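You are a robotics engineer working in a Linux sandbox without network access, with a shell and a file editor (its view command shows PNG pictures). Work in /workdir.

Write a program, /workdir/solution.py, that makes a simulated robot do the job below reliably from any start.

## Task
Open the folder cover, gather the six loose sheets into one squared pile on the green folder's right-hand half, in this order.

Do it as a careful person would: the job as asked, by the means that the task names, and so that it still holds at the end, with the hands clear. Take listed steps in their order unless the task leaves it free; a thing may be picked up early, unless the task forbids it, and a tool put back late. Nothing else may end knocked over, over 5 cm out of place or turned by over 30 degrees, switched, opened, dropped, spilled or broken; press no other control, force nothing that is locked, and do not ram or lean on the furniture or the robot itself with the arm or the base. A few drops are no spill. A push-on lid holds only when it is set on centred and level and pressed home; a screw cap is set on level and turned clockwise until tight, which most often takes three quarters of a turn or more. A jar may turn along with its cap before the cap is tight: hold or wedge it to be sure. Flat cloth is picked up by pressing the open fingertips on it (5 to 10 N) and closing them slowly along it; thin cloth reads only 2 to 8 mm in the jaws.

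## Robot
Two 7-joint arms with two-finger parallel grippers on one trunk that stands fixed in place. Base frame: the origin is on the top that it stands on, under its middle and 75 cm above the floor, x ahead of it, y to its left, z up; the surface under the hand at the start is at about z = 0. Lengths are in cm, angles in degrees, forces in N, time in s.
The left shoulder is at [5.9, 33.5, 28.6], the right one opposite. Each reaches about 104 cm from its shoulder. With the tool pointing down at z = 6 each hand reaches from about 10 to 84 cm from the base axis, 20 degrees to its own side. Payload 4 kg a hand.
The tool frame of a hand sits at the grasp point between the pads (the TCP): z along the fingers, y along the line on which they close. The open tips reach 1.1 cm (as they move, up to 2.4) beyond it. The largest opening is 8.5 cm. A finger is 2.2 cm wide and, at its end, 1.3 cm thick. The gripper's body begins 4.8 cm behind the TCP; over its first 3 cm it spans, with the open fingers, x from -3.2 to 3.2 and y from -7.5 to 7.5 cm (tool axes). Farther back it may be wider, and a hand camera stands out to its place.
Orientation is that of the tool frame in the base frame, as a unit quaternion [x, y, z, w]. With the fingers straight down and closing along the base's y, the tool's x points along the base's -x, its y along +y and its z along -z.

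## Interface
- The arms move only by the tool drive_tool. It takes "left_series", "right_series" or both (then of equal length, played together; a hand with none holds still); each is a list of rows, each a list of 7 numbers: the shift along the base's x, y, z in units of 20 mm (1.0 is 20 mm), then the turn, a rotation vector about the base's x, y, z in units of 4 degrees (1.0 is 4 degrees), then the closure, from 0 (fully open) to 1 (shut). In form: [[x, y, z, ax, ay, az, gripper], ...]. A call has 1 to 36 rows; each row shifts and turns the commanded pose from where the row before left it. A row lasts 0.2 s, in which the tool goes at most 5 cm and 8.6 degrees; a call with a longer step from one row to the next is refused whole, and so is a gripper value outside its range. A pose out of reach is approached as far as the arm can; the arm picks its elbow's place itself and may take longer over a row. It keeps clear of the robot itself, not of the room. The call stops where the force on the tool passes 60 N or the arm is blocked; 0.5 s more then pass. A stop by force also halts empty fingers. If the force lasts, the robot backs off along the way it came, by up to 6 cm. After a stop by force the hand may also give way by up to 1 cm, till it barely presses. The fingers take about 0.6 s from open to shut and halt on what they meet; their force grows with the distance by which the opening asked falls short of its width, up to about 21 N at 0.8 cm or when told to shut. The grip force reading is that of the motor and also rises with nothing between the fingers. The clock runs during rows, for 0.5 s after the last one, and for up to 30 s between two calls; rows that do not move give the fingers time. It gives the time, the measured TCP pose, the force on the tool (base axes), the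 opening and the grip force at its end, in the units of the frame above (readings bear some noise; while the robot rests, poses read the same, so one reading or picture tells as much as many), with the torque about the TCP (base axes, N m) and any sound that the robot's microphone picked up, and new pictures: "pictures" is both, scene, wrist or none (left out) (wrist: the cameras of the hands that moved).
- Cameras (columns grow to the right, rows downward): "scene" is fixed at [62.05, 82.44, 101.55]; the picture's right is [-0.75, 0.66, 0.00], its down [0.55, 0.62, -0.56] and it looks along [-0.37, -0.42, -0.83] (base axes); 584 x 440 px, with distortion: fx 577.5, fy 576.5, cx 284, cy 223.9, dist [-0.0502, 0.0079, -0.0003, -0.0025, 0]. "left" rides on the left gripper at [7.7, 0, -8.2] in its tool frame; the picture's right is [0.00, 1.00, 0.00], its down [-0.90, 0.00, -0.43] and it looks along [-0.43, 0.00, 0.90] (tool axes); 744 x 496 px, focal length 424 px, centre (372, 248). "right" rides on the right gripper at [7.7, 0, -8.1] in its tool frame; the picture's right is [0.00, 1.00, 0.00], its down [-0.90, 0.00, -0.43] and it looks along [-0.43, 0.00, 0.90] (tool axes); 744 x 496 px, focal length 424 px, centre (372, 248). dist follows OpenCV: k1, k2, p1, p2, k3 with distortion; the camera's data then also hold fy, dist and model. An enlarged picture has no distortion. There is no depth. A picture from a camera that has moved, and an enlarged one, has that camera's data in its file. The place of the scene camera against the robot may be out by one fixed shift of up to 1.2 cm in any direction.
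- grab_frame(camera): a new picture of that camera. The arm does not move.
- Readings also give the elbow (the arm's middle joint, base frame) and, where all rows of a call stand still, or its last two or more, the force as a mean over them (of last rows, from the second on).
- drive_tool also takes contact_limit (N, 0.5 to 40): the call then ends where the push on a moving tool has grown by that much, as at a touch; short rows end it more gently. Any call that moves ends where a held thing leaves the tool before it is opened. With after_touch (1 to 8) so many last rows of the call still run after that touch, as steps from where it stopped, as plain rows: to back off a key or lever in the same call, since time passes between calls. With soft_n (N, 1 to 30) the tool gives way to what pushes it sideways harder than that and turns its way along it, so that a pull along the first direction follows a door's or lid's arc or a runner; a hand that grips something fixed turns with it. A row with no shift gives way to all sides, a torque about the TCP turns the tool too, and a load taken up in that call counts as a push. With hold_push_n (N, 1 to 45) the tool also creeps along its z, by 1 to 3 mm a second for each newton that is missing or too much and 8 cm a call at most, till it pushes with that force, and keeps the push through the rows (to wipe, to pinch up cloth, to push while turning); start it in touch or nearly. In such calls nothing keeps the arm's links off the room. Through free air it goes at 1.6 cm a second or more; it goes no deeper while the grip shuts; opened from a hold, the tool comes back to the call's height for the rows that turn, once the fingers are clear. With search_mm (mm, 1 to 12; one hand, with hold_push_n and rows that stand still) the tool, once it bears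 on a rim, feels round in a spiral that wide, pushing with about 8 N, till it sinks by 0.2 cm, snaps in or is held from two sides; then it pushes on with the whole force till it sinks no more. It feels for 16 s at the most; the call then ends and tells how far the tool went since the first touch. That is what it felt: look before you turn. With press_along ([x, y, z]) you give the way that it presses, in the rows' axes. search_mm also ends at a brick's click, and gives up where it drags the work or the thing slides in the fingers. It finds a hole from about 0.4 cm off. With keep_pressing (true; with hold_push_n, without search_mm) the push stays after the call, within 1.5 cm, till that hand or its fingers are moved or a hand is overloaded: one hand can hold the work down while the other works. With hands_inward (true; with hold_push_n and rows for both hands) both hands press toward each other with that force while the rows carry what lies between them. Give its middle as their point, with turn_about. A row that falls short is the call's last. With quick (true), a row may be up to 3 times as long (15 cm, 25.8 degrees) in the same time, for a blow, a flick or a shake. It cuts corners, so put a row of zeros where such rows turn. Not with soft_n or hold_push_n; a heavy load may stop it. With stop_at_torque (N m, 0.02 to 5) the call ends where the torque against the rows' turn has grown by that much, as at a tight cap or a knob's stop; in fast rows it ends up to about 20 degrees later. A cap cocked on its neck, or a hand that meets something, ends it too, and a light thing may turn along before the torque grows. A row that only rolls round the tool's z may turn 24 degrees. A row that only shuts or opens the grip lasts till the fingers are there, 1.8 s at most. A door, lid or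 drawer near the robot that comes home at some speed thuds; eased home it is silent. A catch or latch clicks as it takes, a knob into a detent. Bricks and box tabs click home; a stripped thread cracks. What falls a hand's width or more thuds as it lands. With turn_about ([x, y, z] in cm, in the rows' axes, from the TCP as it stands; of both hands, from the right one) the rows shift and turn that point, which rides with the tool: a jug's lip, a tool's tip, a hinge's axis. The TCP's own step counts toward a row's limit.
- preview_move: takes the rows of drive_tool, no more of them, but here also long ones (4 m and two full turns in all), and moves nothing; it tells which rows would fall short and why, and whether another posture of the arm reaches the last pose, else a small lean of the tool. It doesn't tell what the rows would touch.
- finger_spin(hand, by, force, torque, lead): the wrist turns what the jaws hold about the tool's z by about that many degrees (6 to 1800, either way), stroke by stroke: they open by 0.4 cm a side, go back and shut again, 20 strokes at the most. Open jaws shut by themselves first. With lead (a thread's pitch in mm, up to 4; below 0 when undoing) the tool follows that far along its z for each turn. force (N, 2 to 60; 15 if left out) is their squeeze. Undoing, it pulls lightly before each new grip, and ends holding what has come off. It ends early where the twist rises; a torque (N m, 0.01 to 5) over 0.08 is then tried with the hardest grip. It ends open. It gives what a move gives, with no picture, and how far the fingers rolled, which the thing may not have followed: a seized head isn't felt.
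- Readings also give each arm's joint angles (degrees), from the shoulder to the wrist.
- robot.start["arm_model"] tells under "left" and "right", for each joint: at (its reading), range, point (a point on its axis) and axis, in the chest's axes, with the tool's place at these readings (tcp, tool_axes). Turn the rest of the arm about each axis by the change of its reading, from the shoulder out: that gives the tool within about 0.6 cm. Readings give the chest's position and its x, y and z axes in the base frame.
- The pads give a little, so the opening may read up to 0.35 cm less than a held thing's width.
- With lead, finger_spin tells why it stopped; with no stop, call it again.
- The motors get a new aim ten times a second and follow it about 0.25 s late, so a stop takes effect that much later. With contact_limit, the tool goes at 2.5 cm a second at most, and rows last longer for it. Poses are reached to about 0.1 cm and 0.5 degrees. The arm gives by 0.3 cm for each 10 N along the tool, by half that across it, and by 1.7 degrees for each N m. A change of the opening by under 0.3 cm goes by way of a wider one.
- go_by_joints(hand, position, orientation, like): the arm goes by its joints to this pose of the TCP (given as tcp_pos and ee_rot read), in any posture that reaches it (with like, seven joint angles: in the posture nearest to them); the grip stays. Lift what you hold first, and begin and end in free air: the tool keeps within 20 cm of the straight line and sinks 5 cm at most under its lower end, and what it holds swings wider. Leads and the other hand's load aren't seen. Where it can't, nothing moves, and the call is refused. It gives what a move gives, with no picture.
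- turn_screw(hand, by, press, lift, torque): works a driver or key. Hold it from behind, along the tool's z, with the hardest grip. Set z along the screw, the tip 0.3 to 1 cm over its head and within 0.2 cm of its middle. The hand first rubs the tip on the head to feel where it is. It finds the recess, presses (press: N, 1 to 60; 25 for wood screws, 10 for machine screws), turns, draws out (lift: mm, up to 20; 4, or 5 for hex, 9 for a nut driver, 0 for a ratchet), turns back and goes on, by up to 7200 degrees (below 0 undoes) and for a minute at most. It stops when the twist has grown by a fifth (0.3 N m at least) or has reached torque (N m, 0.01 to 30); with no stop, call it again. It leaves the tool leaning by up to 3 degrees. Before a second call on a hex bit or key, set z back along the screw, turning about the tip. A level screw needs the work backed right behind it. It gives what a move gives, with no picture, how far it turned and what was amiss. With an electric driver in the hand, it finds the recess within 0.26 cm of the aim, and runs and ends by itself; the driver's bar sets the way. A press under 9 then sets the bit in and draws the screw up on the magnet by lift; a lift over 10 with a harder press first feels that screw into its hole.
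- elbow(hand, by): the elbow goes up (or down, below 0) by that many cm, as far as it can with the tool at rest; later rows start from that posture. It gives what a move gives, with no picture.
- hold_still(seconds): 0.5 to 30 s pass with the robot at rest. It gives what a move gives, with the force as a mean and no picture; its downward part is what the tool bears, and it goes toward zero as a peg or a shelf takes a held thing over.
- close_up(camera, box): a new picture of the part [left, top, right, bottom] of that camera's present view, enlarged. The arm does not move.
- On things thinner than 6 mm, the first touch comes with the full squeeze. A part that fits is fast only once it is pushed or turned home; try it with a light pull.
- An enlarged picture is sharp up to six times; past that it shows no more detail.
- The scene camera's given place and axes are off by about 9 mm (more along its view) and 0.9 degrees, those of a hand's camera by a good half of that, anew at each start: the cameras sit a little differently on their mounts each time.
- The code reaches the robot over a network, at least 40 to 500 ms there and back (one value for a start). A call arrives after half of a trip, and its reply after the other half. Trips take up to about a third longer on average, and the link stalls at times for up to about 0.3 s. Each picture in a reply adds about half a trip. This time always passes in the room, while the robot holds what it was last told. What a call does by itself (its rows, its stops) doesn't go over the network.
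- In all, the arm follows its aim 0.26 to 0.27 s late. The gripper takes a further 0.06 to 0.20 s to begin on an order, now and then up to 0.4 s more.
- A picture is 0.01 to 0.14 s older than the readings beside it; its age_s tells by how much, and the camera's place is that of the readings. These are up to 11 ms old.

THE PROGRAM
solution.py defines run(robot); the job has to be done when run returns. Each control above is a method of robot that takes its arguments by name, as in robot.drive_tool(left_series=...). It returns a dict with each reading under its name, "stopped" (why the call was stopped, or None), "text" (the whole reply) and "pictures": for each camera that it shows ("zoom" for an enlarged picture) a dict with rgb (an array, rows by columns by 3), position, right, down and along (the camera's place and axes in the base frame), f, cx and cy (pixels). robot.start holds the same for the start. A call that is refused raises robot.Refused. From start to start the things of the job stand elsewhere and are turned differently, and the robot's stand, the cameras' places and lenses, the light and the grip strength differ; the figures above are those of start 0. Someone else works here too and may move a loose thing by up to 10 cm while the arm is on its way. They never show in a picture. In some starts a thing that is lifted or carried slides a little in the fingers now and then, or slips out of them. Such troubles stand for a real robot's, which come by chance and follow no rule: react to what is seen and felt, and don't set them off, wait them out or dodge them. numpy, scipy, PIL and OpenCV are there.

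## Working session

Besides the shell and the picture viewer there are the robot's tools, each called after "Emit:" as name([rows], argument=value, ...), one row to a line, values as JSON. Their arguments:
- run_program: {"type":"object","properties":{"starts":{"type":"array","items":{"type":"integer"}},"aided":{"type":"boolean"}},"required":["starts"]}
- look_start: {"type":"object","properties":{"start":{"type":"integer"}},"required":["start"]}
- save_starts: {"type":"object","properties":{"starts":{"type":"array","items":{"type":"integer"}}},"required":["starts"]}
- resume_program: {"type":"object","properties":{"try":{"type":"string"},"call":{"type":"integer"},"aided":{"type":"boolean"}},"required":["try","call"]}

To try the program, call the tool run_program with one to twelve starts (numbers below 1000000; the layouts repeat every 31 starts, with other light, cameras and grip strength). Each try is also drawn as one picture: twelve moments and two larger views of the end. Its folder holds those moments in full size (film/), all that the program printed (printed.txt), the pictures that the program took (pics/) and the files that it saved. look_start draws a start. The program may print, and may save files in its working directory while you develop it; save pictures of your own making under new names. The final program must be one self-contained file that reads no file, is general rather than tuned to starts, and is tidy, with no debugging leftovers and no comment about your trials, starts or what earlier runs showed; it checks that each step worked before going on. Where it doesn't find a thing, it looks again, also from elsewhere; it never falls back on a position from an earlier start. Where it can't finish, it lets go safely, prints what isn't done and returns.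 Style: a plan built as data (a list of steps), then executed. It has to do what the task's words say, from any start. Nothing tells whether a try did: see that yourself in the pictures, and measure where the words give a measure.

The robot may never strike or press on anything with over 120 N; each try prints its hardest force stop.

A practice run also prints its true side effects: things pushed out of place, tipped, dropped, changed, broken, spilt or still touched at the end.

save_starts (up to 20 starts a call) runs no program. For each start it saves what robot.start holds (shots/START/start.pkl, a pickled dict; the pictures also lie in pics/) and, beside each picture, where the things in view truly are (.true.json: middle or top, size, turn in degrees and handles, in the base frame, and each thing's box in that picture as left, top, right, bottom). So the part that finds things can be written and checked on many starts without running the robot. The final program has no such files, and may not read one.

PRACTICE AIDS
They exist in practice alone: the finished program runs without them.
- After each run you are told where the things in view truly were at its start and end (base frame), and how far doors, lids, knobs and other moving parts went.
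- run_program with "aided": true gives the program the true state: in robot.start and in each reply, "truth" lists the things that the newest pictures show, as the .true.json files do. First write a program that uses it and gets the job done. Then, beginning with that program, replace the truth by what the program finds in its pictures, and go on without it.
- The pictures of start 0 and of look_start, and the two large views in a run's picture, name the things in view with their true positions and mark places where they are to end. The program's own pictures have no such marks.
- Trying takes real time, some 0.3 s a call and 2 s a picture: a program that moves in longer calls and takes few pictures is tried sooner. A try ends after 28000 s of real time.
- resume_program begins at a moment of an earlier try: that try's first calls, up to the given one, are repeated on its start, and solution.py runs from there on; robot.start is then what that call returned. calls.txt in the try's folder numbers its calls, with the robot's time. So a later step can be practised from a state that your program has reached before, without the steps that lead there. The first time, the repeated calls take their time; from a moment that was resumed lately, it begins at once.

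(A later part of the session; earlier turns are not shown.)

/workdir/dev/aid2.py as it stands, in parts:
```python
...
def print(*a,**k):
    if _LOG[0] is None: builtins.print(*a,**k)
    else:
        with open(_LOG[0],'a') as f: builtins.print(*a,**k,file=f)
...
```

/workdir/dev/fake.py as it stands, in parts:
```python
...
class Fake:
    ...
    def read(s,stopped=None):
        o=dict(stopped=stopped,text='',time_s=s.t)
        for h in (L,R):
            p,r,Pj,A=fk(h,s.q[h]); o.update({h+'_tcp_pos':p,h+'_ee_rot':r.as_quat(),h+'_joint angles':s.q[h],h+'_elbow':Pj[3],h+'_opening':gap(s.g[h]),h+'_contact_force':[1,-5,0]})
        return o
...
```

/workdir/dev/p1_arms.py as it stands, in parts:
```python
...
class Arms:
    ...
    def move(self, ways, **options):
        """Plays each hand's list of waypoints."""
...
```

Emit:
run_program(starts=[0,1,5,6,11,13,15,19,22,25,28,30], aided=true)

```text
start 0: the program ran to its end; ended at 44 s after 14 calls; force stops 0; side effects: none; picture: runs/027_start0/film.png
truly, at the start (base frame, cm): folder cover middle [22.9, 60.3, 0.4], turned to -0.3 degrees (shut 0.0, open 180.0); sheet of paper middle [42.8, 31.5, 0.0]; sheet of paper middle [46.6, 16.7, 0.0]; sheet of paper middle [47.9, -4.7, 0.0]; sheet of paper middle [48.2, 5.4, 0.1]; sheet of paper middle [38.0, 23.5, 0.1]; sheet of paper middle [37.9, 2.8, 0.1]; green folder middle [22.3, 60.6, 0.3], turned 154.0 degrees; right monitor screen middle [42.0, -24.8, 25.2], turned to 1.6 degrees (shut 0.0, open 12.0); right monitor dimmer key middle [24.7, -21.9, 11.8], slid to -0.0 (shut 0.0, open 0.2); right monitor brighter key middle [22.5, -21.8, 11.7], slid to -0.0 (shut 0.0, open 0.2); right monitor power key middle [19.9, -21.7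, 11.6], slid to -0.0 (shut 0.0, open 0.2); left monitor screen middle [63.6, 65.4, 25.3], turned to 0.0 degrees (shut 0.0, open 12.0)
truly, at the end (base frame, cm): folder cover middle [22.9, 60.3, 0.4], turned to -0.3 degrees (shut 0.0, open 180.0); sheet of paper middle [42.8, 31.5, 0.0]; sheet of paper middle [46.6, 16.7, 0.0]; sheet of paper middle [47.9, -4.7, 0.0]; sheet of paper middle [48.2, 5.4, 0.1]; sheet of paper middle [38.0, 23.5, 0.1]; sheet of paper middle [37.9, 2.8, 0.1]; green folder middle [22.3, 60.6, 0.3], turned 154.0 degrees; right monitor power key middle [19.9, -21.7, 11.6], slid to -0.0 (shut 0.0, open 0.2); right monitor brighter key middle [22.5, -21.8, 11.7], slid to -0.0 (shut 0.0, open 0.2); right monitor dimmer key middle [24.7, -21.9, 11.8], slid to -0.0 (shut 0.0, open 0.2); right monitor screen middle [42.0, -24.8, 25.2], turned to 1.6 degrees (shut 0.0, open 12.0); right mouse cord middle [37.0, -26.4, 1.3]; paper clip middle [45.3, -21.2, 1.2], turned 177.0 degrees; right monitor middle [43.2, -26.9, 17.3], turned 177.0 degrees; mouse cord plug middle [42.8, -28.9, 1.5], turned -4.0 degrees
truly, parts that move: folder cover turns from 0 (shut) to 180 (open) degrees: -0.3 at the start, -0.3 to -0.3 on the way, -0.3 at the end; right monitor screen turns from 0 (shut) to 12 (open) degrees: 1.6 at the start, 1.6 to 1.6 on the way, 1.6 at the end; right monitor dimmer key slides from 0 (shut) to 2 (open) mm: -0 at the start, -0 to -0 on the way, -0 at the end; right monitor brighter key slides from 0 (shut) to 2 (open) mm: -0 at the start, -0 to -0 on the way, -0 at the end; right monitor power key slides from 0 (shut) to 2 (open) mm: -0 at the start, -0 to -0 on the way, -0 at the end; left monitor screen turns from 0 (shut) to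 12 (open) degrees: 0 at the start, 0 to 0 on the way, 0 at the end; left monitor dimmer key slides from 0 (shut) to 2 (open) mm: -0 at the start, -0 to -0 on the way, -0 at the end; left monitor power key slides from 0 (shut) to 2 (open) mm: -0 at the start, -0 to -0 on the way, -0 at the end
log 10

start 1: the program ran to its end; ended at 43 s after 14 calls; force stops 0; side effects: none; picture: runs/027_start1/film.png
truly, at the start (base frame, cm): folder cover middle [23.6, 63.9, 0.4], turned to -0.3 degrees (shut 0.0, open 180.0); sheet of paper middle [47.8, 36.5, 0.0]; sheet of paper middle [51.6, 21.7, 0.0]; sheet of paper middle [52.9, 0.3, 0.0]; sheet of paper middle [53.2, 10.4, 0.1]; sheet of paper middle [43.0, 28.5, 0.1]; sheet of paper middle [42.9, 7.8, 0.1]; green folder middle [23.1, 63.7, 0.3], turned -163.0 degrees; right monitor screen middle [47.0, -19.8, 25.2], turned to 1.6 degrees (shut 0.0, open 12.0); right monitor tilt joint middle [46.8, -22.7, 26.2], turned to 0.0 degrees (shut -5.0, open 22.0); right monitor dimmer key middle [29.7, -16.9, 11.8], slid to -0.0 (shut 0.0, open 0.2); right monitor brighter key middle [27.5, -16.8, 11.7], slid to -0.0 (shut 0.0, open 0.2); right monitor height slide middle [48.0, -24.6, 26.2], slid to 4.67 (shut 0.0, open 10.0); right monitor middle [48.2, -21.9, 17.3], turned 177.0 degrees; paper clip middle [50.3, -16.2, 1.2], turned 177.0 degrees; right mouse cord middle [42.0, -21.4, 1.3]
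truly, at the end (base frame, cm): folder cover middle [23.6, 63.9, 0.4], turned to -0.3 degrees (shut 0.0, open 180.0); sheet of paper middle [47.8, 36.5, 0.0]; sheet of paper middle [51.6, 21.7, 0.0]; sheet of paper middle [52.9, 0.3, 0.0]; sheet of paper middle [53.2, 10.4, 0.1]; sheet of paper middle [43.0, 28.5, 0.1]; sheet of paper middle [42.9, 7.8, 0.1]; green folder middle [23.1, 63.7, 0.3], turned -163.0 degrees; right monitor screen middle [47.0, -19.8, 25.2], turned to 1.6 degrees (shut 0.0, open 12.0); right monitor tilt joint middle [46.8, -22.7, 26.2], turned to 0.0 degrees (shut -5.0, open 22.0); right mouse cord middle [42.0, -21.4, 1.3]; right monitor height slide middle [48.0, -24.6, 26.2], slid to 4.67 (shut 0.0, open 10.0); right monitor middle [48.2, -21.9, 17.3], turned 177.0 degrees; paper clip middle [50.3, -16.2, 1.2], turned 177.0 degrees
truly, parts that move: folder cover turns from 0 (shut) to 180 (open) degrees: -0.3 at the start, -0.3 to -0.3 on the way, -0.3 at the end; right monitor screen turns from 0 (shut) to 12 (open) degrees: 1.6 at the start, 1.6 to 1.6 on the way, 1.6 at the end; right monitor tilt joint turns from -5 (shut) to 22 (open) degrees: 0 at the start, 0 to 0 on the way, 0 at the end; right monitor dimmer key slides from 0 (shut) to 2 (open) mm: -0 at the start, -0 to -0 on the way, -0 at the end; right monitor brighter key slides from 0 (shut) to 2 (open) mm: -0 at the start, -0 to -0 on the way, -0 at the end; right monitor height slide slides from 0 (shut) to 100 (open) mm: 46.7 at the start, 46.7 to 46.7 on the way, 46.7 at the end; left monitor screen turns from 0 (shut) to 12 (open) degrees: 0 at the start, 0 to 0 on the way, 0 at the end; left monitor tilt joint turns from -5 (shut) to 22 (open) degrees: 1.7 at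 the start, 1.7 to 1.7 on the way, 1.7 at the end
log 8

start 5: the program ran to its end; ended at 44 s after 14 calls; force stops 0; side effects: none; picture: runs/027_start5/film.png
truly, at the start (base frame, cm): folder cover middle [27.4, 68.0, 0.4], turned to -0.3 degrees (shut 0.0, open 180.0); sheet of paper middle [47.8, 36.5, 0.0]; sheet of paper middle [51.6, 21.7, 0.0]; sheet of paper middle [52.9, 0.3, 0.0]; sheet of paper middle [53.2, 10.4, 0.1]; sheet of paper middle [43.0, 28.5, 0.1]; sheet of paper middle [42.9, 7.8, 0.1]; green folder middle [27.7, 67.4, 0.3], turned -58.0 degrees; right monitor screen middle [47.0, -19.8, 25.2], turned to 1.6 degrees (shut 0.0, open 12.0); right monitor dimmer key middle [29.7, -16.9, 11.8], slid to -0.0 (shut 0.0, open 0.2); right monitor brighter key middle [27.5, -16.8, 11.7], slid to -0.0 (shut 0.0, open 0.2)
truly, at the end (base frame, cm): folder cover middle [27.4, 68.0, 0.4], turned to -0.3 degrees (shut 0.0, open 180.0); sheet of paper middle [47.8, 36.5, 0.0]; sheet of paper middle [51.6, 21.7, 0.0]; sheet of paper middle [52.9, 0.3, 0.0]; sheet of paper middle [53.2, 10.4, 0.1]; sheet of paper middle [43.0, 28.5, 0.1]; sheet of paper middle [42.9, 7.8, 0.1]; green folder middle [27.7, 67.4, 0.3], turned -58.0 degrees; right monitor screen middle [47.0, -19.8, 25.2], turned to 1.6 degrees (shut 0.0, open 12.0); right mouse cord middle [42.0, -21.4, 1.3]; right monitor middle [48.2, -21.9, 17.3], turned 177.0 degrees; paper clip middle [50.3, -16.2, 1.2], turned 177.0 degrees; mouse cord plug middle [47.8, -23.9, 1.5], turned -4.0 degrees
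truly, parts that move: folder cover turns from 0 (shut) to 180 (open) degrees: -0.3 at the start, -0.3 to -0.3 on the way, -0.3 at the end; right monitor screen turns from 0 (shut) to 12 (open) degrees: 1.6 at the start, 1.6 to 1.6 on the way, 1.6 at the end; right monitor dimmer key slides from 0 (shut) to 2 (open) mm: -0 at the start, -0 to -0 on the way, -0 at the end; right monitor brighter key slides from 0 (shut) to 2 (open) mm: -0 at the start, -0 to -0 on the way, -0 at the end; left monitor screen turns from 0 (shut) to 12 (open) degrees: 0 at the start, 0 to 0 on the way, 0 at the end; left monitor tilt joint turns from -5 (shut) to 22 (open) degrees: 1.7 at the start, 1.7 to 1.7 on the way, 1.7 at the end; left monitor brighter key slides from 0 (shut) to 2 (open) mm: -0 at the start, -0 to -0 on the way, -0 at the end; left monitor power key slides from 0 (shut) to 2 (open) mm: -0 at the start, -0 to -0 on the way, -0 at the end
log 11

start 6: the program ran to its end; ended at 44 s after 14 calls; force stops 0; side effects: none; picture: runs/027_start6/film.png
truly, at the start (base frame, cm): folder cover middle [32.6, 37.4, 0.4], turned to -0.3 degrees (shut 0.0, open 180.0); sheet of paper middle [42.8, 11.5, 0.0]; sheet of paper middle [46.6, -3.3, 0.0]; sheet of paper middle [47.9, -24.7, 0.0]; sheet of paper middle [48.2, -14.6, 0.1]; sheet of paper middle [38.0, 3.5, 0.1]; sheet of paper middle [37.9, -17.2, 0.1]; green folder middle [32.1, 37.8, 0.3], turned 149.0 degrees; left monitor screen middle [63.5, 45.4, 25.3], turned to 0.0 degrees (shut 0.0, open 12.0); left monitor power key middle [62.6, 22.7, 12.5], slid to -0.0 (shut 0.0, open 0.2); left monitor tilt joint middle [66.5, 45.6, 26.2], turned to 1.7 degrees (shut -5.0, open 22.0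); left monitor brighter key middle [62.4, 25.3, 12.5], slid to -0.0 (shut 0.0, open 0.2); left monitor dimmer key middle [62.3, 27.5, 12.5], slid to -0.0 (shut 0.0, open 0.2); left monitor height slide middle [69.2, 46.1, 26.3], slid to 4.82 (shut 0.0, open 10.0); left key middle [70.1, -0.7, 4.1], slid to -0.0 (shut 0.0, open 0.3); right ctrl key middle [70.1, 1.9, 4.1], slid to -0.0 (shut 0.0, open 0.3)
truly, at the end (base frame, cm): folder cover middle [32.6, 37.4, 0.4], turned to -0.3 degrees (shut 0.0, open 180.0); sheet of paper middle [42.8, 11.5, 0.0]; sheet of paper middle [46.6, -3.3, 0.0]; sheet of paper middle [47.9, -24.7, 0.0]; sheet of paper middle [48.2, -14.6, 0.1]; sheet of paper middle [38.0, 3.5, 0.1]; sheet of paper middle [37.9, -17.2, 0.1]; green folder middle [32.1, 37.8, 0.3], turned 149.0 degrees; left monitor power key middle [62.6, 22.7, 12.5], slid to -0.0 (shut 0.0, open 0.2); left monitor brighter key middle [62.4, 25.3, 12.5], slid to -0.0 (shut 0.0, open 0.2); left monitor dimmer key middle [62.3, 27.5, 12.5], slid to -0.0 (shut 0.0, open 0.2)
truly, parts that move: folder cover turns from 0 (shut) to 180 (open) degrees: -0.3 at the start, -0.3 to -0.3 on the way, -0.3 at the end; left monitor screen turns from 0 (shut) to 12 (open) degrees: 0 at the start, 0 to 0 on the way, 0 at the end; left monitor power key slides from 0 (shut) to 2 (open) mm: -0 at the start, -0 to -0 on the way, -0 at the end; left monitor tilt joint turns from -5 (shut) to 22 (open) degrees: 1.7 at the start, 1.7 to 1.7 on the way, 1.7 at the end; left monitor brighter key slides from 0 (shut) to 2 (open) mm: -0 at the start, -0 to -0 on the way, -0 at the end; left monitor dimmer key slides from 0 (shut) to 2 (open) mm: -0 at the start, -0 to -0 on the way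, -0 at the end; left monitor height slide slides from 0 (shut) to 100 (open) mm: 48.2 at the start, 48.2 to 48.2 on the way, 48.2 at the end; left key slides from 0 (shut) to 3 (open) mm: -0 at the start, -0 to -0 on the way, -0 at the end
log 6

start 11: the program ran to its end; ended at 45 s after 14 calls; force stops 0; side effects: none; picture: runs/027_start11/film.png
truly, at the start (base frame, cm): folder cover middle [28.9, 66.1, 0.4], turned to -0.3 degrees (shut 0.0, open 180.0); sheet of paper middle [47.8, 36.5, 0.0]; sheet of paper middle [51.6, 21.7, 0.0]; sheet of paper middle [52.9, 0.3, 0.0]; sheet of paper middle [53.2, 10.4, 0.1]; sheet of paper middle [43.0, 28.5, 0.1]; sheet of paper middle [42.9, 7.8, 0.1]; green folder middle [28.6, 66.6, 0.3], turned 127.0 degrees; right monitor screen middle [47.0, -19.8, 25.2], turned to 1.6 degrees (shut 0.0, open 12.0); right monitor height slide middle [48.0, -24.6, 26.2], slid to 4.67 (shut 0.0, open 10.0); right monitor dimmer key middle [29.7, -16.9, 11.8], slid to -0.0 (shut 0.0, open 0.2); right monitor brighter key middle [27.5, -16.8, 11.7], slid to -0.0 (shut 0.0, open 0.2)
truly, at the end (base frame, cm): folder cover middle [28.9, 66.1, 0.4], turned to -0.3 degrees (shut 0.0, open 180.0); sheet of paper middle [47.8, 36.5, 0.0]; sheet of paper middle [51.6, 21.7, 0.0]; sheet of paper middle [52.9, 0.3, 0.0]; sheet of paper middle [53.2, 10.4, 0.1]; sheet of paper middle [43.0, 28.5, 0.1]; sheet of paper middle [42.9, 7.8, 0.1]; green folder middle [28.6, 66.6, 0.3], turned 127.0 degrees; right monitor screen middle [47.0, -19.8, 25.2], turned to 1.6 degrees (shut 0.0, open 12.0); right mouse cord middle [42.0, -21.4, 1.3]; right monitor height slide middle [48.0, -24.6, 26.2], slid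 to 4.67 (shut 0.0, open 10.0); right monitor middle [48.2, -21.9, 17.3], turned 177.0 degrees; paper clip middle [50.3, -16.2, 1.2], turned 177.0 degrees
truly, parts that move: folder cover turns from 0 (shut) to 180 (open) degrees: -0.3 at the start, -0.3 to -0.3 on the way, -0.3 at the end; right monitor screen turns from 0 (shut) to 12 (open) degrees: 1.6 at the start, 1.6 to 1.6 on the way, 1.6 at the end; right monitor height slide slides from 0 (shut) to 100 (open) mm: 46.7 at the start, 46.7 to 46.7 on the way, 46.7 at the end; right monitor dimmer key slides from 0 (shut) to 2 (open) mm: -0 at the start, -0 to -0 on the way, -0 at the end; right monitor brighter key slides from 0 (shut) to 2 (open) mm: -0 at the start, -0 to -0 on the way, -0 at the end; left monitor screen turns from 0 (shut) to 12 (open) degrees: 0 at the start, 0 to 0 on the way, 0 at the end; left monitor tilt joint turns from -5 (shut) to 22 (open) degrees: 1.7 at the start, 1.7 to 1.7 on the way, 1.7 at the end; left monitor height slide slides from 0 (shut) to 100 (open) mm: 48.2 at the start, 48.2 to 48.2 on the way, 48.2 at the end
log 9

start 13: the program ran to its end; ended at 45 s after 14 calls; force stops 0; side effects: none; picture: runs/027_start13/film.png
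truly, at the start (base frame, cm): folder cover middle [31.8, 39.6, 0.4], turned to -0.3 degrees (shut 0.0, open 180.0); sheet of paper middle [42.8, 11.5, 0.0]; sheet of paper middle [46.6, -3.3, 0.0]; sheet of paper middle [47.9, -24.7, 0.0]; sheet of paper middle [48.2, -14.6, 0.1]; sheet of paper middle [38.0, 3.5, 0.1]; sheet of paper middle [37.9, -17.2, 0.1]; green folder middle [32.2, 40.1, 0.3], turned 45.0 degrees; left monitor screen middle [63.5, 45.4, 25.3], turned to 0.0 degrees (shut 0.0, open 12.0); left monitor tilt joint middle [66.5, 45.6, 26.2], turned to 1.7 degrees (shut -5.0, open 22.0); left monitor height slide middle [69.2, 46.1, 26.3], slid to 4.82 (shut 0.0, open 10.0); left monitor power key middle [62.6, 22.7, 12.5], slid to -0.0 (shut 0.0, open 0.2); left monitor middle [67.3, 46.0, 17.3], turned -87.0 degrees
truly, at the end (base frame, cm): folder cover middle [31.8, 39.6, 0.4], turned to -0.3 degrees (shut 0.0, open 180.0); sheet of paper middle [42.8, 11.5, 0.0]; sheet of paper middle [46.6, -3.3, 0.0]; sheet of paper middle [47.9, -24.7, 0.0]; sheet of paper middle [48.2, -14.6, 0.1]; sheet of paper middle [38.0, 3.5, 0.1]; sheet of paper middle [37.9, -17.2, 0.1]; green folder middle [32.2, 40.1, 0.3], turned 45.0 degrees; left monitor power key middle [62.6, 22.7, 12.5], slid to -0.0 (shut 0.0, open 0.2); left monitor brighter key middle [62.4, 25.3, 12.5], slid to -0.0 (shut 0.0, open 0.2); left monitor dimmer key middle [62.3, 27.5, 12.5], slid to -0.0 (shut 0.0, open 0.2)
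truly, parts that move: folder cover turns from 0 (shut) to 180 (open) degrees: -0.3 at the start, -0.3 to -0.3 on the way, -0.3 at the end; left monitor screen turns from 0 (shut) to 12 (open) degrees: 0 at the start, 0 to 0 on the way, 0 at the end; left monitor tilt joint turns from -5 (shut) to 22 (open) degrees: 1.7 at the start, 1.7 to 1.7 on the way, 1.7 at the end; left monitor height slide slides from 0 (shut) to 100 (open) mm: 48.2 at the start, 48.2 to 48.2 on the way, 48.2 at the end; left monitor power key slides from 0 (shut) to 2 (open) mm: -0 at the start, -0 to -0 on the way, -0 at the end; left monitor dimmer key slides from 0 (shut) to 2 (open) mm: -0 at the start, -0 to -0 on the way, -0 at the end; left monitor brighter key slides from 0 (shut) to 2 (open) mm: -0 at the start, -0 to -0 on the way, -0 at the end; right alt key slides from 0 (shut) to 3 (open) mm: -0 at the start, -0 to -0 on the way, -0 at the end
log 7

start 15: the program ran to its end; ended at 43 s after 14 calls; force stops 0; side effects: none; picture: runs/027_start15/film.png
truly, at the start (base frame, cm): folder cover middle [35.3, 42.9, 0.4], turned to -0.3 degrees (shut 0.0, open 180.0); sheet of paper middle [47.8, 11.5, 0.0]; sheet of paper middle [51.6, -3.3, 0.0]; sheet of paper middle [52.9, -24.7, 0.0]; sheet of paper middle [53.2, -14.6, 0.1]; sheet of paper middle [43.0, 3.5, 0.1]; sheet of paper middle [42.9, -17.2, 0.1]; green folder middle [35.0, 43.5, 0.3], turned 112.0 degrees; left monitor screen middle [68.5, 45.4, 25.3], turned to 0.0 degrees (shut 0.0, open 12.0); left monitor power key middle [67.6, 22.7, 12.5], slid to -0.0 (shut 0.0, open 0.2); left monitor brighter key middle [67.4, 25.3, 12.5], slid to -0.0 (shut 0.0, open 0.2); left monitor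 dimmer key middle [67.3, 27.5, 12.5], slid to -0.0 (shut 0.0, open 0.2)
truly, at the end (base frame, cm): folder cover middle [35.3, 42.9, 0.4], turned to -0.3 degrees (shut 0.0, open 180.0); sheet of paper middle [47.8, 11.5, 0.0]; sheet of paper middle [51.6, -3.3, 0.0]; sheet of paper middle [52.9, -24.7, 0.0]; sheet of paper middle [53.2, -14.6, 0.1]; sheet of paper middle [43.0, 3.5, 0.1]; sheet of paper middle [42.9, -17.2, 0.1]; green folder middle [35.0, 43.5, 0.3], turned 112.0 degrees; right monitor power key middle [24.9, -41.7, 11.6], slid to -0.0 (shut 0.0, open 0.2); right monitor brighter key middle [27.5, -41.8, 11.7], slid to -0.0 (shut 0.0, open 0.2)
truly, parts that move: folder cover turns from 0 (shut) to 180 (open) degrees: -0.3 at the start, -0.3 to -0.3 on the way, -0.3 at the end; left monitor screen turns from 0 (shut) to 12 (open) degrees: 0 at the start, 0 to 0 on the way, 0 at the end; left monitor power key slides from 0 (shut) to 2 (open) mm: -0 at the start, -0 to -0 on the way, -0 at the end; left monitor brighter key slides from 0 (shut) to 2 (open) mm: -0 at the start, -0 to -0 on the way, -0 at the end; left monitor dimmer key slides from 0 (shut) to 2 (open) mm: -0 at the start, -0 to -0 on the way, -0 at the end; right monitor power key slides from 0 (shut) to 2 (open) mm: -0 at the start, -0 to -0 on the way, -0 at the end; right monitor brighter key slides from 0 (shut) to 2 (open) mm: -0 at the start, -0 to -0 on the way, -0 at the end; right alt key slides from 0 (shut) to 3 (open) mm: -0 at the start, -0 to -0 on the way, -0 at the end
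log 0

start 19: the program ran to its end; ended at 43 s after 14 calls; force stops 0; side effects: none; picture: runs/027_start19/film.png
truly, at the start (base frame, cm): folder cover middle [33.6, 35.8, 0.4], turned to -0.3 degrees (shut 0.0, open 180.0); sheet of paper middle [42.8, 11.5, 0.0]; sheet of paper middle [46.6, -3.3, 0.0]; sheet of paper middle [47.9, -24.7, 0.0]; sheet of paper middle [48.2, -14.6, 0.1]; sheet of paper middle [38.0, 3.5, 0.1]; sheet of paper middle [37.9, -17.2, 0.1]; green folder middle [33.2, 35.4, 0.3], turned -140.0 degrees; left monitor power key middle [62.6, 22.7, 12.5], slid to -0.0 (shut 0.0, open 0.2); left monitor brighter key middle [62.4, 25.3, 12.5], slid to -0.0 (shut 0.0, open 0.2); left monitor screen middle [63.5, 45.4, 25.3], turned to 0.0 degrees (shut 0.0, open 12.0); left monitor dimmer key middle [62.3, 27.5, 12.5], slid to -0.0 (shut 0.0, open 0.2)
truly, at the end (base frame, cm): folder cover middle [33.6, 35.8, 0.4], turned to -0.3 degrees (shut 0.0, open 180.0); sheet of paper middle [42.8, 11.5, 0.0]; sheet of paper middle [46.6, -3.3, 0.0]; sheet of paper middle [47.9, -24.7, 0.0]; sheet of paper middle [48.2, -14.6, 0.1]; sheet of paper middle [38.0, 3.5, 0.1]; sheet of paper middle [37.9, -17.2, 0.1]; green folder middle [33.2, 35.4, 0.3], turned -140.0 degrees; left monitor power key middle [62.6, 22.7, 12.5], slid to -0.0 (shut 0.0, open 0.2); left monitor brighter key middle [62.4, 25.3, 12.5], slid to -0.0 (shut 0.0, open 0.2); left monitor dimmer key middle [62.3, 27.5, 12.5], slid to -0.0 (shut 0.0, open 0.2)
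truly, parts that move: folder cover turns from 0 (shut) to 180 (open) degrees: -0.3 at the start, -0.3 to -0.3 on the way, -0.3 at the end; left monitor power key slides from 0 (shut) to 2 (open) mm: -0 at the start, -0 to -0 on the way, -0 at the end; left monitor brighter key slides from 0 (shut) to 2 (open) mm: -0 at the start, -0 to -0 on the way, -0 at the end; left monitor screen turns from 0 (shut) to 12 (open) degrees: 0 at the start, 0 to 0 on the way, 0 at the end; left monitor dimmer key slides from 0 (shut) to 2 (open) mm: -0 at the start, -0 to -0 on the way, -0 at the end; right monitor power key slides from 0 (shut) to 2 (open) mm: -0 at the start, -0 to -0 on the way, -0 at the end; right monitor brighter key slides from 0 (shut) to 2 (open) mm: -0 at the start, -0 to -0 on the way, -0 at the end; right monitor dimmer key slides from 0 (shut) to 2 (open) mm: -0 at the start, -0 to -0 on the way, -0 at the end
log 4

start 22: the program ran to its end; ended at 46 s after 14 calls; force stops 0; side effects: none; picture: runs/027_start22/film.png
truly, at the start (base frame, cm): folder cover middle [26.6, 63.5, 0.4], turned to -0.3 degrees (shut 0.0, open 180.0); sheet of paper middle [47.8, 36.5, 0.0]; sheet of paper middle [51.6, 21.7, 0.0]; sheet of paper middle [52.9, 0.3, 0.0]; sheet of paper middle [53.2, 10.4, 0.1]; sheet of paper middle [43.0, 28.5, 0.1]; sheet of paper middle [42.9, 7.8, 0.1]; green folder middle [26.8, 63.0, 0.3], turned -76.0 degrees; right monitor screen middle [47.0, -19.8, 25.2], turned to 1.6 degrees (shut 0.0, open 12.0); right monitor middle [48.2, -21.9, 17.3], turned 177.0 degrees; left monitor screen middle [68.5, 70.4, 25.3], turned to 0.0 degrees (shut 0.0, open 12.0); computer tower middle [79.6, -5.0, 17.0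], turned -92.0 degrees; left monitor brighter key middle [67.4, 50.3, 12.5], slid to -0.0 (shut 0.0, open 0.2); left monitor dimmer key middle [67.3, 52.5, 12.5], slid to -0.0 (shut 0.0, open 0.2); left monitor power key middle [67.6, 47.7, 12.5], slid to -0.0 (shut 0.0, open 0.2); paper clip middle [50.3, -16.2, 1.2], turned 177.0 degrees
truly, at the end (base frame, cm): folder cover middle [26.6, 63.5, 0.4], turned to -0.3 degrees (shut 0.0, open 180.0); sheet of paper middle [47.8, 36.5, 0.0]; sheet of paper middle [51.6, 21.7, 0.0]; sheet of paper middle [52.9, 0.3, 0.0]; sheet of paper middle [53.2, 10.4, 0.1]; sheet of paper middle [43.0, 28.5, 0.1]; sheet of paper middle [42.9, 7.8, 0.1]; green folder middle [26.8, 63.0, 0.3], turned -76.0 degrees; right monitor screen middle [47.0, -19.8, 25.2], turned to 1.6 degrees (shut 0.0, open 12.0); right mouse cord middle [42.0, -21.4, 1.3]; right monitor middle [48.2, -21.9, 17.3], turned 177.0 degrees; paper clip middle [50.3, -16.2, 1.2], turned 177.0 degrees; mouse cord plug middle [47.8, -23.8, 1.5], turned -4.0 degrees
truly, parts that move: folder cover turns from 0 (shut) to 180 (open) degrees: -0.3 at the start, -0.3 to -0.3 on the way, -0.3 at the end; right monitor screen turns from 0 (shut) to 12 (open) degrees: 1.6 at the start, 1.6 to 1.6 on the way, 1.6 at the end; left monitor screen turns from 0 (shut) to 12 (open) degrees: 0 at the start, 0 to 0 on the way, 0 at the end; left monitor brighter key slides from 0 (shut) to 2 (open) mm: -0 at the start, -0 to -0 on the way, -0 at the end; left monitor dimmer key slides from 0 (shut) to 2 (open) mm: -0 at the start, -0 to -0 on the way, -0 at the end; left monitor power key slides from 0 (shut) to 2 (open) mm: -0 at the start, -0 to -0 on the way, -0 at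 the end; right monitor power key slides from 0 (shut) to 2 (open) mm: -0 at the start, -0 to -0 on the way, -0 at the end; right monitor brighter key slides from 0 (shut) to 2 (open) mm: -0 at the start, -0 to -0 on the way, -0 at the end
log 5

start 25: the program ran to its end; ended at 44 s after 14 calls; force stops 0; side effects: none; picture: runs/027_start25/film.png
truly, at the start (base frame, cm): folder cover middle [22.5, 59.9, 0.4], turned to -0.3 degrees (shut 0.0, open 180.0); sheet of paper middle [42.8, 31.5, 0.0]; sheet of paper middle [46.6, 16.7, 0.0]; sheet of paper middle [47.9, -4.7, 0.0]; sheet of paper middle [48.2, 5.4, 0.1]; sheet of paper middle [38.0, 23.5, 0.1]; sheet of paper middle [37.9, 2.8, 0.1]; green folder middle [22.5, 59.3, 0.3], turned -91.0 degrees; right monitor screen middle [42.0, -24.8, 25.2], turned to 1.6 degrees (shut 0.0, open 12.0); right monitor tilt joint middle [41.8, -27.7, 26.2], turned to 0.0 degrees (shut -5.0, open 22.0); right monitor height slide middle [43.0, -29.6, 26.2], slid to 4.67 (shut 0.0, open 10.0)
truly, at the end (base frame, cm): folder cover middle [22.5, 59.9, 0.4], turned to -0.3 degrees (shut 0.0, open 180.0); sheet of paper middle [42.8, 31.5, 0.0]; sheet of paper middle [46.6, 16.7, 0.0]; sheet of paper middle [47.9, -4.7, 0.0]; sheet of paper middle [48.2, 5.4, 0.1]; sheet of paper middle [38.0, 23.5, 0.1]; sheet of paper middle [37.9, 2.8, 0.1]; green folder middle [22.5, 59.3, 0.3], turned -91.0 degrees; right monitor dimmer key middle [24.7, -21.9, 11.8], slid to -0.0 (shut 0.0, open 0.2); right monitor screen middle [42.0, -24.8, 25.2], turned to 1.6 degrees (shut 0.0, open 12.0); right mouse cord middle [37.0, -26.4, 1.3]; right monitor tilt joint middle [41.8, -27.7, 26.2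], turned to 0.0 degrees (shut -5.0, open 22.0); paper clip middle [45.3, -21.2, 1.2], turned 177.0 degrees; right monitor height slide middle [43.0, -29.6, 26.2], slid to 4.67 (shut 0.0, open 10.0); right monitor middle [43.2, -26.9, 17.3], turned 177.0 degrees; mouse cord plug middle [42.8, -28.9, 1.5], turned -4.0 degrees
truly, parts that move: folder cover turns from 0 (shut) to 180 (open) degrees: -0.3 at the start, -0.3 to -0.3 on the way, -0.3 at the end; right monitor screen turns from 0 (shut) to 12 (open) degrees: 1.6 at the start, 1.6 to 1.6 on the way, 1.6 at the end; right monitor tilt joint turns from -5 (shut) to 22 (open) degrees: 0 at the start, 0 to 0 on the way, 0 at the end; right monitor height slide slides from 0 (shut) to 100 (open) mm: 46.7 at the start, 46.7 to 46.7 on the way, 46.7 at the end; left monitor screen turns from 0 (shut) to 12 (open) degrees: 0 at the start, 0 to 0 on the way, 0 at the end; left monitor tilt joint turns from -5 (shut) to 22 (open) degrees: 1.7 at the start, 1.7 to 1.7 on the way, 1.7 at the end; left monitor height slide slides from 0 (shut) to 100 (open) mm: 48.2 at the start, 48.2 to 48.2 on the way, 48.2 at the end; left monitor dimmer key slides from 0 (shut) to 2 (open) mm: -0 at the start, -0 to -0 on the way, -0 at the end
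log 2

start 28: the program ran to its end; ended at 60 s after 15 calls; force stops 0; side effects: none; picture: runs/027_start28/film.png
truly, at the start (base frame, cm): folder cover middle [31.1, 37.6, 0.4], turned to -0.3 degrees (shut 0.0, open 180.0); sheet of paper middle [37.8, 11.5, 0.0]; sheet of paper middle [41.6, -3.3, 0.0]; sheet of paper middle [42.9, -24.7, 0.0]; sheet of paper middle [43.2, -14.6, 0.1]; sheet of paper middle [33.0, 3.5, 0.1]; sheet of paper middle [32.9, -17.2, 0.1]; green folder middle [31.1, 38.2, 0.3], turned 96.0 degrees; left monitor screen middle [58.5, 45.4, 25.3], turned to 0.0 degrees (shut 0.0, open 12.0); left monitor tilt joint middle [61.5, 45.6, 26.2], turned to 1.7 degrees (shut -5.0, open 22.0); left monitor height slide middle [64.2, 46.1, 26.3], slid to 4.82 (shut 0.0, open 10.0); left monitor power key middle [57.6, 22.7, 12.5], slid to -0.0 (shut 0.0, open 0.2); left monitor brighter key middle [57.4, 25.3, 12.5], slid to -0.0 (shut 0.0, open 0.2); left monitor dimmer key middle [57.3, 27.5, 12.5], slid to -0.0 (shut 0.0, open 0.2); left monitor middle [62.3, 46.0, 17.3], turned -87.0 degrees; sym key middle [65.1, 6.6, 4.1], slid to -0.0 (shut 0.0, open 0.3)
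truly, at the end (base frame, cm): folder cover middle [31.1, 37.6, 0.4], turned to -0.3 degrees (shut 0.0, open 180.0); sheet of paper middle [37.8, 11.5, 0.0]; sheet of paper middle [41.6, -3.3, 0.0]; sheet of paper middle [42.9, -24.7, 0.0]; sheet of paper middle [43.2, -14.6, 0.1]; sheet of paper middle [33.0, 3.5, 0.1]; sheet of paper middle [32.9, -17.2, 0.1]; green folder middle [31.1, 38.2, 0.3], turned 96.0 degrees; left monitor power key middle [57.6, 22.7, 12.5], slid to -0.0 (shut 0.0, open 0.2); left monitor brighter key middle [57.4, 25.3, 12.5], slid to -0.0 (shut 0.0, open 0.2); left monitor dimmer key middle [57.3, 27.5, 12.5], slid to -0.0 (shut 0.0, open 0.2); left monitor screen middle [58.5, 45.4, 25.3], turned to 0.0 degrees (shut 0.0, open 12.0); left monitor tilt joint middle [61.5, 45.6, 26.2], turned to 1.7 degrees (shut -5.0, open 22.0)
truly, parts that move: folder cover turns from 0 (shut) to 180 (open) degrees: -0.3 at the start, -0.3 to -0.3 on the way, -0.3 at the end; left monitor screen turns from 0 (shut) to 12 (open) degrees: 0 at the start, 0 to 0 on the way, 0 at the end; left monitor tilt joint turns from -5 (shut) to 22 (open) degrees: 1.7 at the start, 1.7 to 1.7 on the way, 1.7 at the end; left monitor height slide slides from 0 (shut) to 100 (open) mm: 48.2 at the start, 48.2 to 48.2 on the way, 48.2 at the end; left monitor power key slides from 0 (shut) to 2 (open) mm: -0 at the start, -0 to -0 on the way, -0 at the end; left monitor brighter key slides from 0 (shut) to 2 (open) mm: -0 at the start, -0 to -0 on the way, -0 at the end; left monitor dimmer key slides from 0 (shut) to 2 (open) mm: -0 at the start, -0 to -0 on the way, -0 at the end; sym key slides from 0 (shut) to 3 (open) mm: -0 at the start, -0 to -0 on the way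, -0 at the end
log 1

start 30: the program ran to its end; ended at 43 s after 14 calls; force stops 0; side effects: none; picture: runs/027_start30/film.png
truly, at the start (base frame, cm): folder cover middle [28.1, 65.5, 0.4], turned to -0.3 degrees (shut 0.0, open 180.0); sheet of paper middle [47.8, 36.5, 0.0]; sheet of paper middle [51.6, 21.7, 0.0]; sheet of paper middle [52.9, 0.3, 0.0]; sheet of paper middle [53.2, 10.4, 0.1]; sheet of paper middle [43.0, 28.5, 0.1]; sheet of paper middle [42.9, 7.8, 0.1]; green folder middle [27.8, 65.0, 0.3], turned -121.0 degrees; right monitor screen middle [47.0, -19.8, 25.2], turned to 1.6 degrees (shut 0.0, open 12.0); right monitor dimmer key middle [29.7, -16.9, 11.8], slid to -0.0 (shut 0.0, open 0.2); right monitor brighter key middle [27.5, -16.8, 11.7], slid to -0.0 (shut 0.0, open 0.2)
truly, at the end (base frame, cm): folder cover middle [28.1, 65.5, 0.4], turned to -0.3 degrees (shut 0.0, open 180.0); sheet of paper middle [47.8, 36.5, 0.0]; sheet of paper middle [51.6, 21.7, 0.0]; sheet of paper middle [52.9, 0.3, 0.0]; sheet of paper middle [53.2, 10.4, 0.1]; sheet of paper middle [43.0, 28.5, 0.1]; sheet of paper middle [42.9, 7.8, 0.1]; green folder middle [27.8, 65.0, 0.3], turned -121.0 degrees; right monitor screen middle [47.0, -19.8, 25.2], turned to 1.6 degrees (shut 0.0, open 12.0); right mouse cord middle [42.0, -21.4, 1.3]; right monitor middle [48.2, -21.9, 17.3], turned 177.0 degrees; paper clip middle [50.3, -16.2, 1.2], turned 177.0 degrees; mouse cord plug middle [47.8, -23.9, 1.5], turned -4.0 degrees
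truly, parts that move: folder cover turns from 0 (shut) to 180 (open) degrees: -0.3 at the start, -0.3 to -0.3 on the way, -0.3 at the end; right monitor screen turns from 0 (shut) to 12 (open) degrees: 1.6 at the start, 1.6 to 1.6 on the way, 1.6 at the end; right monitor dimmer key slides from 0 (shut) to 2 (open) mm: -0 at the start, -0 to -0 on the way, -0 at the end; right monitor brighter key slides from 0 (shut) to 2 (open) mm: -0 at the start, -0 to -0 on the way, -0 at the end; left monitor screen turns from 0 (shut) to 12 (open) degrees: 0 at the start, 0 to 0 on the way, 0 at the end; left monitor tilt joint turns from -5 (shut) to 22 (open) degrees: 1.7 at the start, 1.7 to 1.7 on the way, 1.7 at the end; left monitor height slide slides from 0 (shut) to 100 (open) mm: 48.2 at the start, 48.2 to 48.2 on the way, 48.2 at the end; left monitor dimmer key slides from 0 (shut) to 2 (open) mm: -0 at the start, -0 to -0 on the way, -0 at the end
log 3
```

```bash
cd /workdir && cat dev/log10.txt dev/log1.txt | cut -c1-200; cat runs/027_start0/calls.txt | cut -c1-100; python - <<'EOF'
import os,re,shutil,pickle,numpy as np,cv2
for s in (0,1,5,6,11,13,15,19,22,25,28,30):
    k=re.search(r'log (\d+)',open('runs/027_start%d/printed.txt'%s).read())[1]
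    shutil.move('dev/looks/s%s.pkl'%k,'dev/looks/start%d.pkl'%s)
rows=[]
for s in (0,6,19):
    o=pickle.load(open('dev/looks/start%d.pkl'%s,'rb'))
    rows.append(np.hstack([cv2.resize(o[i][1]['rgb'],None,fx=.7,fy=.7,interpolation=cv2.INTER_AREA) for i in (0,1,3)]))
cv2.imwrite('dev/v.png',np.vstack(rows)[...,::-1])
print({k:v for k,v in o[0][1].items() if k!='rgb'})
EOF
```

```text
start t1.1 [ -16.   -2.    5.   79.    0.  104. -159.] [3.96, 33.0, 70.89] [ 52.  25.   3.  60.  -1.  95. 131.]
park t12.3 [ -16.   -2.    5.   79.    0.  104. -159.] [3.96, 33.0, 70.89] [ 81.  14.   6. 117.  -2.  50. -74.]
62 t24.8 [-46.  14.  -1.  66. -10.  90.  45.] [12.62, 40.39, 69.46] [ 81.  14.   6. 117.  -2.  50. -74.]
40 t27.2 [-28.  -2. -13.  84.  -4.  83.  15.] [4.16, 32.9, 70.63] [ 81.  14.   6. 117.  -2.  50. -74.]
20 t29.6 [ -8.   2. -33.  81.   7.  84. -24.] [6.8, 33.67, 70.68] [ 81.  14.   6. 117.  -2.  50. -74.]
3 t32.0 [ 19.  19. -43.  64.  25.  93. -56.] [18.67, 29.21, 68.74] [ 81.  14.   6. 117.  -2.  50. -74.]
xf t37.7 [ -3.  62. -69.  78.  57.  78. 114.] [42.46, 36.08, 49.04] [ 81.  14.   6. 117.  -2.  50. -74.]
yf t40.9 [-28.  29. -62. 130.  39.  43.  29.] [23.42, 43.23, 65.62] [ 81.  14.   6. 117.  -2.  50. -74.]
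back t44.1 [ -3.  13. -56.  73.  22.  89. -49.] [15.06, 34.57, 69.87] [ 81.  14.   6. 117.  -2.  50. -74.]
start t1.1 [  11.   11.   40.   79.   -7.   92. -152.] [14.45, 32.06, 69.82] [ 79.  31.  52.  66. 156. -94. -33.]
park t29.1 [  11.   11.   40.   79.   -7.   92. -152.] [14.45, 32.06, 69.82] [ 83.  14.   8. 117.  -3.  50. -73.]
62 t41.0 [-44.  13.   3.  67. -12.  89.  46.] [12.99, 40.23, 69.44] [ 83.  14.   8. 117.  -3.  50. -73.]
40 t43.1 [-25.  -2. -10.  85.  -4.  83.  15.] [4.12, 32.72, 70.62] [ 83.  14.   8. 117.  -3.  50. -73.]
20 t45.3 [ -6.   1. -30.  81.   7.  84. -24.] [6.6, 33.68, 70.43] [ 83.  14.   8. 117.  -3.  50. -73.]
3 t47.6 [ 20.  19. -42.  64.  25.  93. -56.] [18.55, 29.13, 68.53] [ 83.  14.   8. 117.  -3.  50. -73.]
xf t53.4 [ -4.  62. -69.  78.  57.  78. 115.] [42.69, 36.55, 49.04] [ 83.  14.   8. 117.  -3.  50. -73.]
yf t56.4 [-29.  29. -62. 130.  39.  42.  29.] [22.59, 43.22, 65.78] [ 83.  14.   8. 117.  -3.  50. -73.]
back t59.5 [ -3.  14. -56.  73.  23.  90. -49.] [15.45, 34.1, 69.61] [ 83.  14.   8. 117.  -2.  50. -73.]
1 1.1 s hold_still
2 12.3 s go_by_joints
3 23.5 s go_by_joints
4 24.8 s drive_tool
5 25.0 s grab_frame
6 27.2 s drive_tool
7 27.4 s grab_frame
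8 29.6 s drive_tool
9 29.8 s grab_frame
10 32.0 s drive_tool
11 32.1 s grab_frame
12 37.7 s drive_tool
13 40.9 s drive_tool
14 44.1 s drive_tool
{'position': array([48.05, 61.89, 54.89]), 'right': array([-6.e-03, -1.e+00,  3.e-04]), 'down': array([-0.9835,  0.0059,  0.1808]), 'along': array([-1.808e-01,  7.000e-04, -9.835e-01]), 'f': 424.1, 'cx': 372.0, 'cy': 248.0, 'age_s': 0.035}
```

View /workdir/dev/v.png

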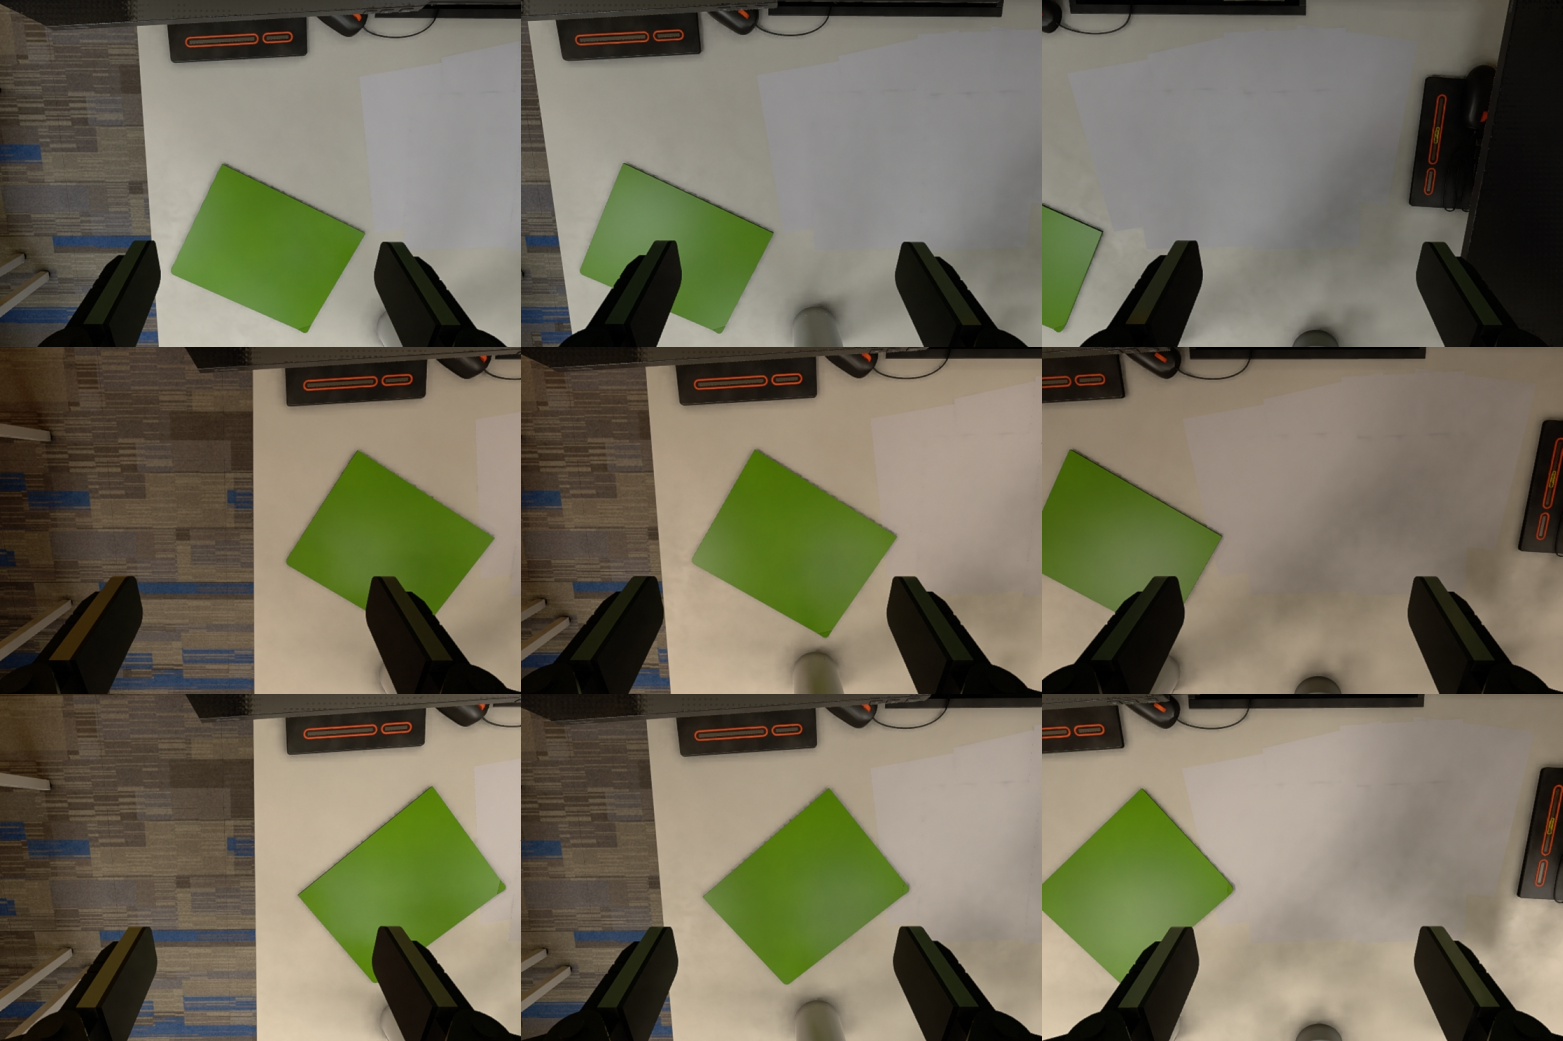

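```bash
cd /workdir && cat > dev/p2_eyes.py <<'EOF'


# ---------------------------------------------------------------- seeing

UNKNOWN, DESK, PAPER, GREEN = range(4)
CELL, ORIGIN, CELLS = 0.125, np.array([0.0, -50.0]), (600, 1200)


def disc(diameter):
    return cv2.getStructuringElement(cv2.MORPH_ELLIPSE, (int(diameter) | 1,) * 2)


def big_parts(mask, least_width, least_area):
    """The mask without its thin and its small pieces."""
    mask = cv2.morphologyEx(mask.astype(np.uint8), cv2.MORPH_OPEN, np.ones((int(least_width) | 1,) * 2, np.uint8))
    _, parts, stats, _ = cv2.connectedComponentsWithStats(mask)
    return (stats[:, cv2.CC_STAT_AREA] >= least_area)[parts] & (mask > 0)


def blur_within(image, mask, sigma):
    weight = mask.astype(np.float32)
    return cv2.GaussianBlur(image * weight, (0, 0), sigma) / (cv2.GaussianBlur(weight, (0, 0), sigma) + 1e-6)


def tell_paper(blueness, brightness, sure):
    """White paper is bluer than the desk. Splits the pixels in two, allowing for the tint of light and shade."""
    rows, columns = np.indices(sure.shape) / max(sure.shape)
    terms = np.stack([np.ones_like(rows), brightness, rows, columns, rows ** 2, rows * columns, columns ** 2], -1)
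    sample = sure & (np.indices(sure.shape) % 4 == 0).all(0)
    values = blueness[sample]
    split = np.percentile(values, [20, 97]).mean()
    paper = values > split
    for _ in range(6):
        fit = np.linalg.lstsq(np.c_[terms[sample], paper], values, rcond=None)[0]
        paper = values - terms[sample] @ fit[:-1] > fit[-1] / 2
    return (blueness - terms @ fit[:-1] > fit[-1] / 2) & (fit[-1] > 0.04), fit[-1]


def classify(rgb):
    """Labels each pixel of a picture taken from above."""
    colour = cv2.GaussianBlur(rgb.astype(np.float32), (0, 0), 0.7) + 2
    red, green, blue = np.log(colour).transpose(2, 0, 1)
    lit = green > np.percentile(green, 80) - 0.75
    folder = lit & (green - (red + blue) / 2 > 0.3) & (green > red)
    rough = cv2.GaussianBlur(abs(green - cv2.GaussianBlur(green, (0, 0), 3)), (0, 0), 4)
    plain = lit & ~folder
    sure = big_parts(cv2.erode(plain.astype(np.uint8), disc(5)) & (rough < 0.02), 9, 3000)
    inner = cv2.erode(plain.astype(np.uint8), disc(5)) > 0
    paper, contrast = tell_paper(blur_within(blue - (red + green) / 2, inner, 2), blur_within(green, inner, 2), sure)
    plain &= cv2.dilate(sure.astype(np.uint8), disc(31)) > 0
    classify.dbg = (contrast, rough, sure)
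    return np.select([folder, plain & paper, plain], [GREEN, PAPER, DESK], UNKNOWN).astype(np.uint8)


def chart(picture, offset):
    """The labels of a picture, laid out on a grid over the desk."""
    places = np.indices(CELLS).transpose(1, 2, 0) * CELL + ORIGIN - offset
    rays = np.dstack([places, np.full(CELLS, 0.3)]) - picture['position']
    scale = picture['f'] / np.maximum(rays @ picture['along'], 1)
    columns, rows = picture['cx'] + scale * (rays @ picture['right']), picture['cy'] + scale * (rays @ picture['down'])
    return cv2.remap(classify(picture['rgb']), columns.astype(np.float32), rows.astype(np.float32), cv2.INTER_NEAREST)


def places(mask):
    return np.argwhere(mask) * CELL + ORIGIN
EOF
cat > dev/ev0.py <<'EOF'
import sys,pickle,time
for _f in ('p1_arms','p2_eyes'): exec(open('/workdir/dev/%s.py'%_f).read())
COL=np.array([[0,0,0],[120,110,80],[255,255,255],[0,170,0]],np.uint8)
ims=[]
for s in map(int,sys.argv[2:]):
    o=pickle.load(open('/workdir/dev/looks/start%d.pkl'%s,'rb')); row=[]
    for y,pic,tr in o:
        t=time.time(); lab=classify(pic['rgb']); print(s,y,'%.3f'%classify.dbg[0],'%.2fs'%(time.time()-t),end=' | ')
        row.append(cv2.resize(COL[lab],None,fx=float(sys.argv[1]),fy=float(sys.argv[1]),interpolation=cv2.INTER_AREA))
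    print(); ims.append(np.hstack(row))
h=len(ims)//2
cv2.imwrite('/workdir/dev/v.png',np.hstack([np.vstack(ims[:h]),np.vstack(ims[h:])])[...,::-1])
EOF
python dev/ev0.py 0.3 0 1 5 6 11 13 15 19 22 25 28 30
```

```text
0 62 0.076 0.20s | 0 40 0.073 0.16s | 0 20 0.074 0.18s | 0 3 0.071 0.18s | 
1 62 0.081 0.19s | 1 40 0.080 0.18s | 1 20 0.079 0.19s | 1 3 0.080 0.17s | 
5 62 0.076 0.16s | 5 40 0.076 0.17s | 5 20 0.077 0.17s | 5 3 0.076 0.17s | 
6 62 0.077 0.16s | 6 40 0.060 0.16s | 6 20 0.066 0.19s | 6 3 0.078 0.20s | 
11 62 0.078 0.18s | 11 40 0.079 0.19s | 11 20 0.076 0.20s | 11 3 0.076 0.18s | 
13 62 0.077 0.16s | 13 40 0.063 0.17s | 13 20 0.069 0.18s | 13 3 0.076 0.19s | 
15 62 0.076 0.16s | 15 40 0.066 0.19s | 15 20 0.072 0.18s | 15 3 0.077 0.22s | 
19 62 0.076 0.16s | 19 40 0.063 0.19s | 19 20 0.069 0.17s | 19 3 0.076 0.19s | 
22 62 0.079 0.18s | 22 40 0.078 0.19s | 22 20 0.077 0.18s | 22 3 0.077 0.17s | 
25 62 0.077 0.18s | 25 40 0.076 0.18s | 25 20 0.076 0.19s | 25 3 0.074 0.17s | 
28 62 0.071 0.18s | 28 40 0.063 0.19s | 28 20 0.074 0.21s | 28 3 0.076 0.20s | 
30 62 0.078 0.15s | 30 40 0.078 0.17s | 30 20 0.077 0.19s | 30 3 0.077 0.21s | 
```

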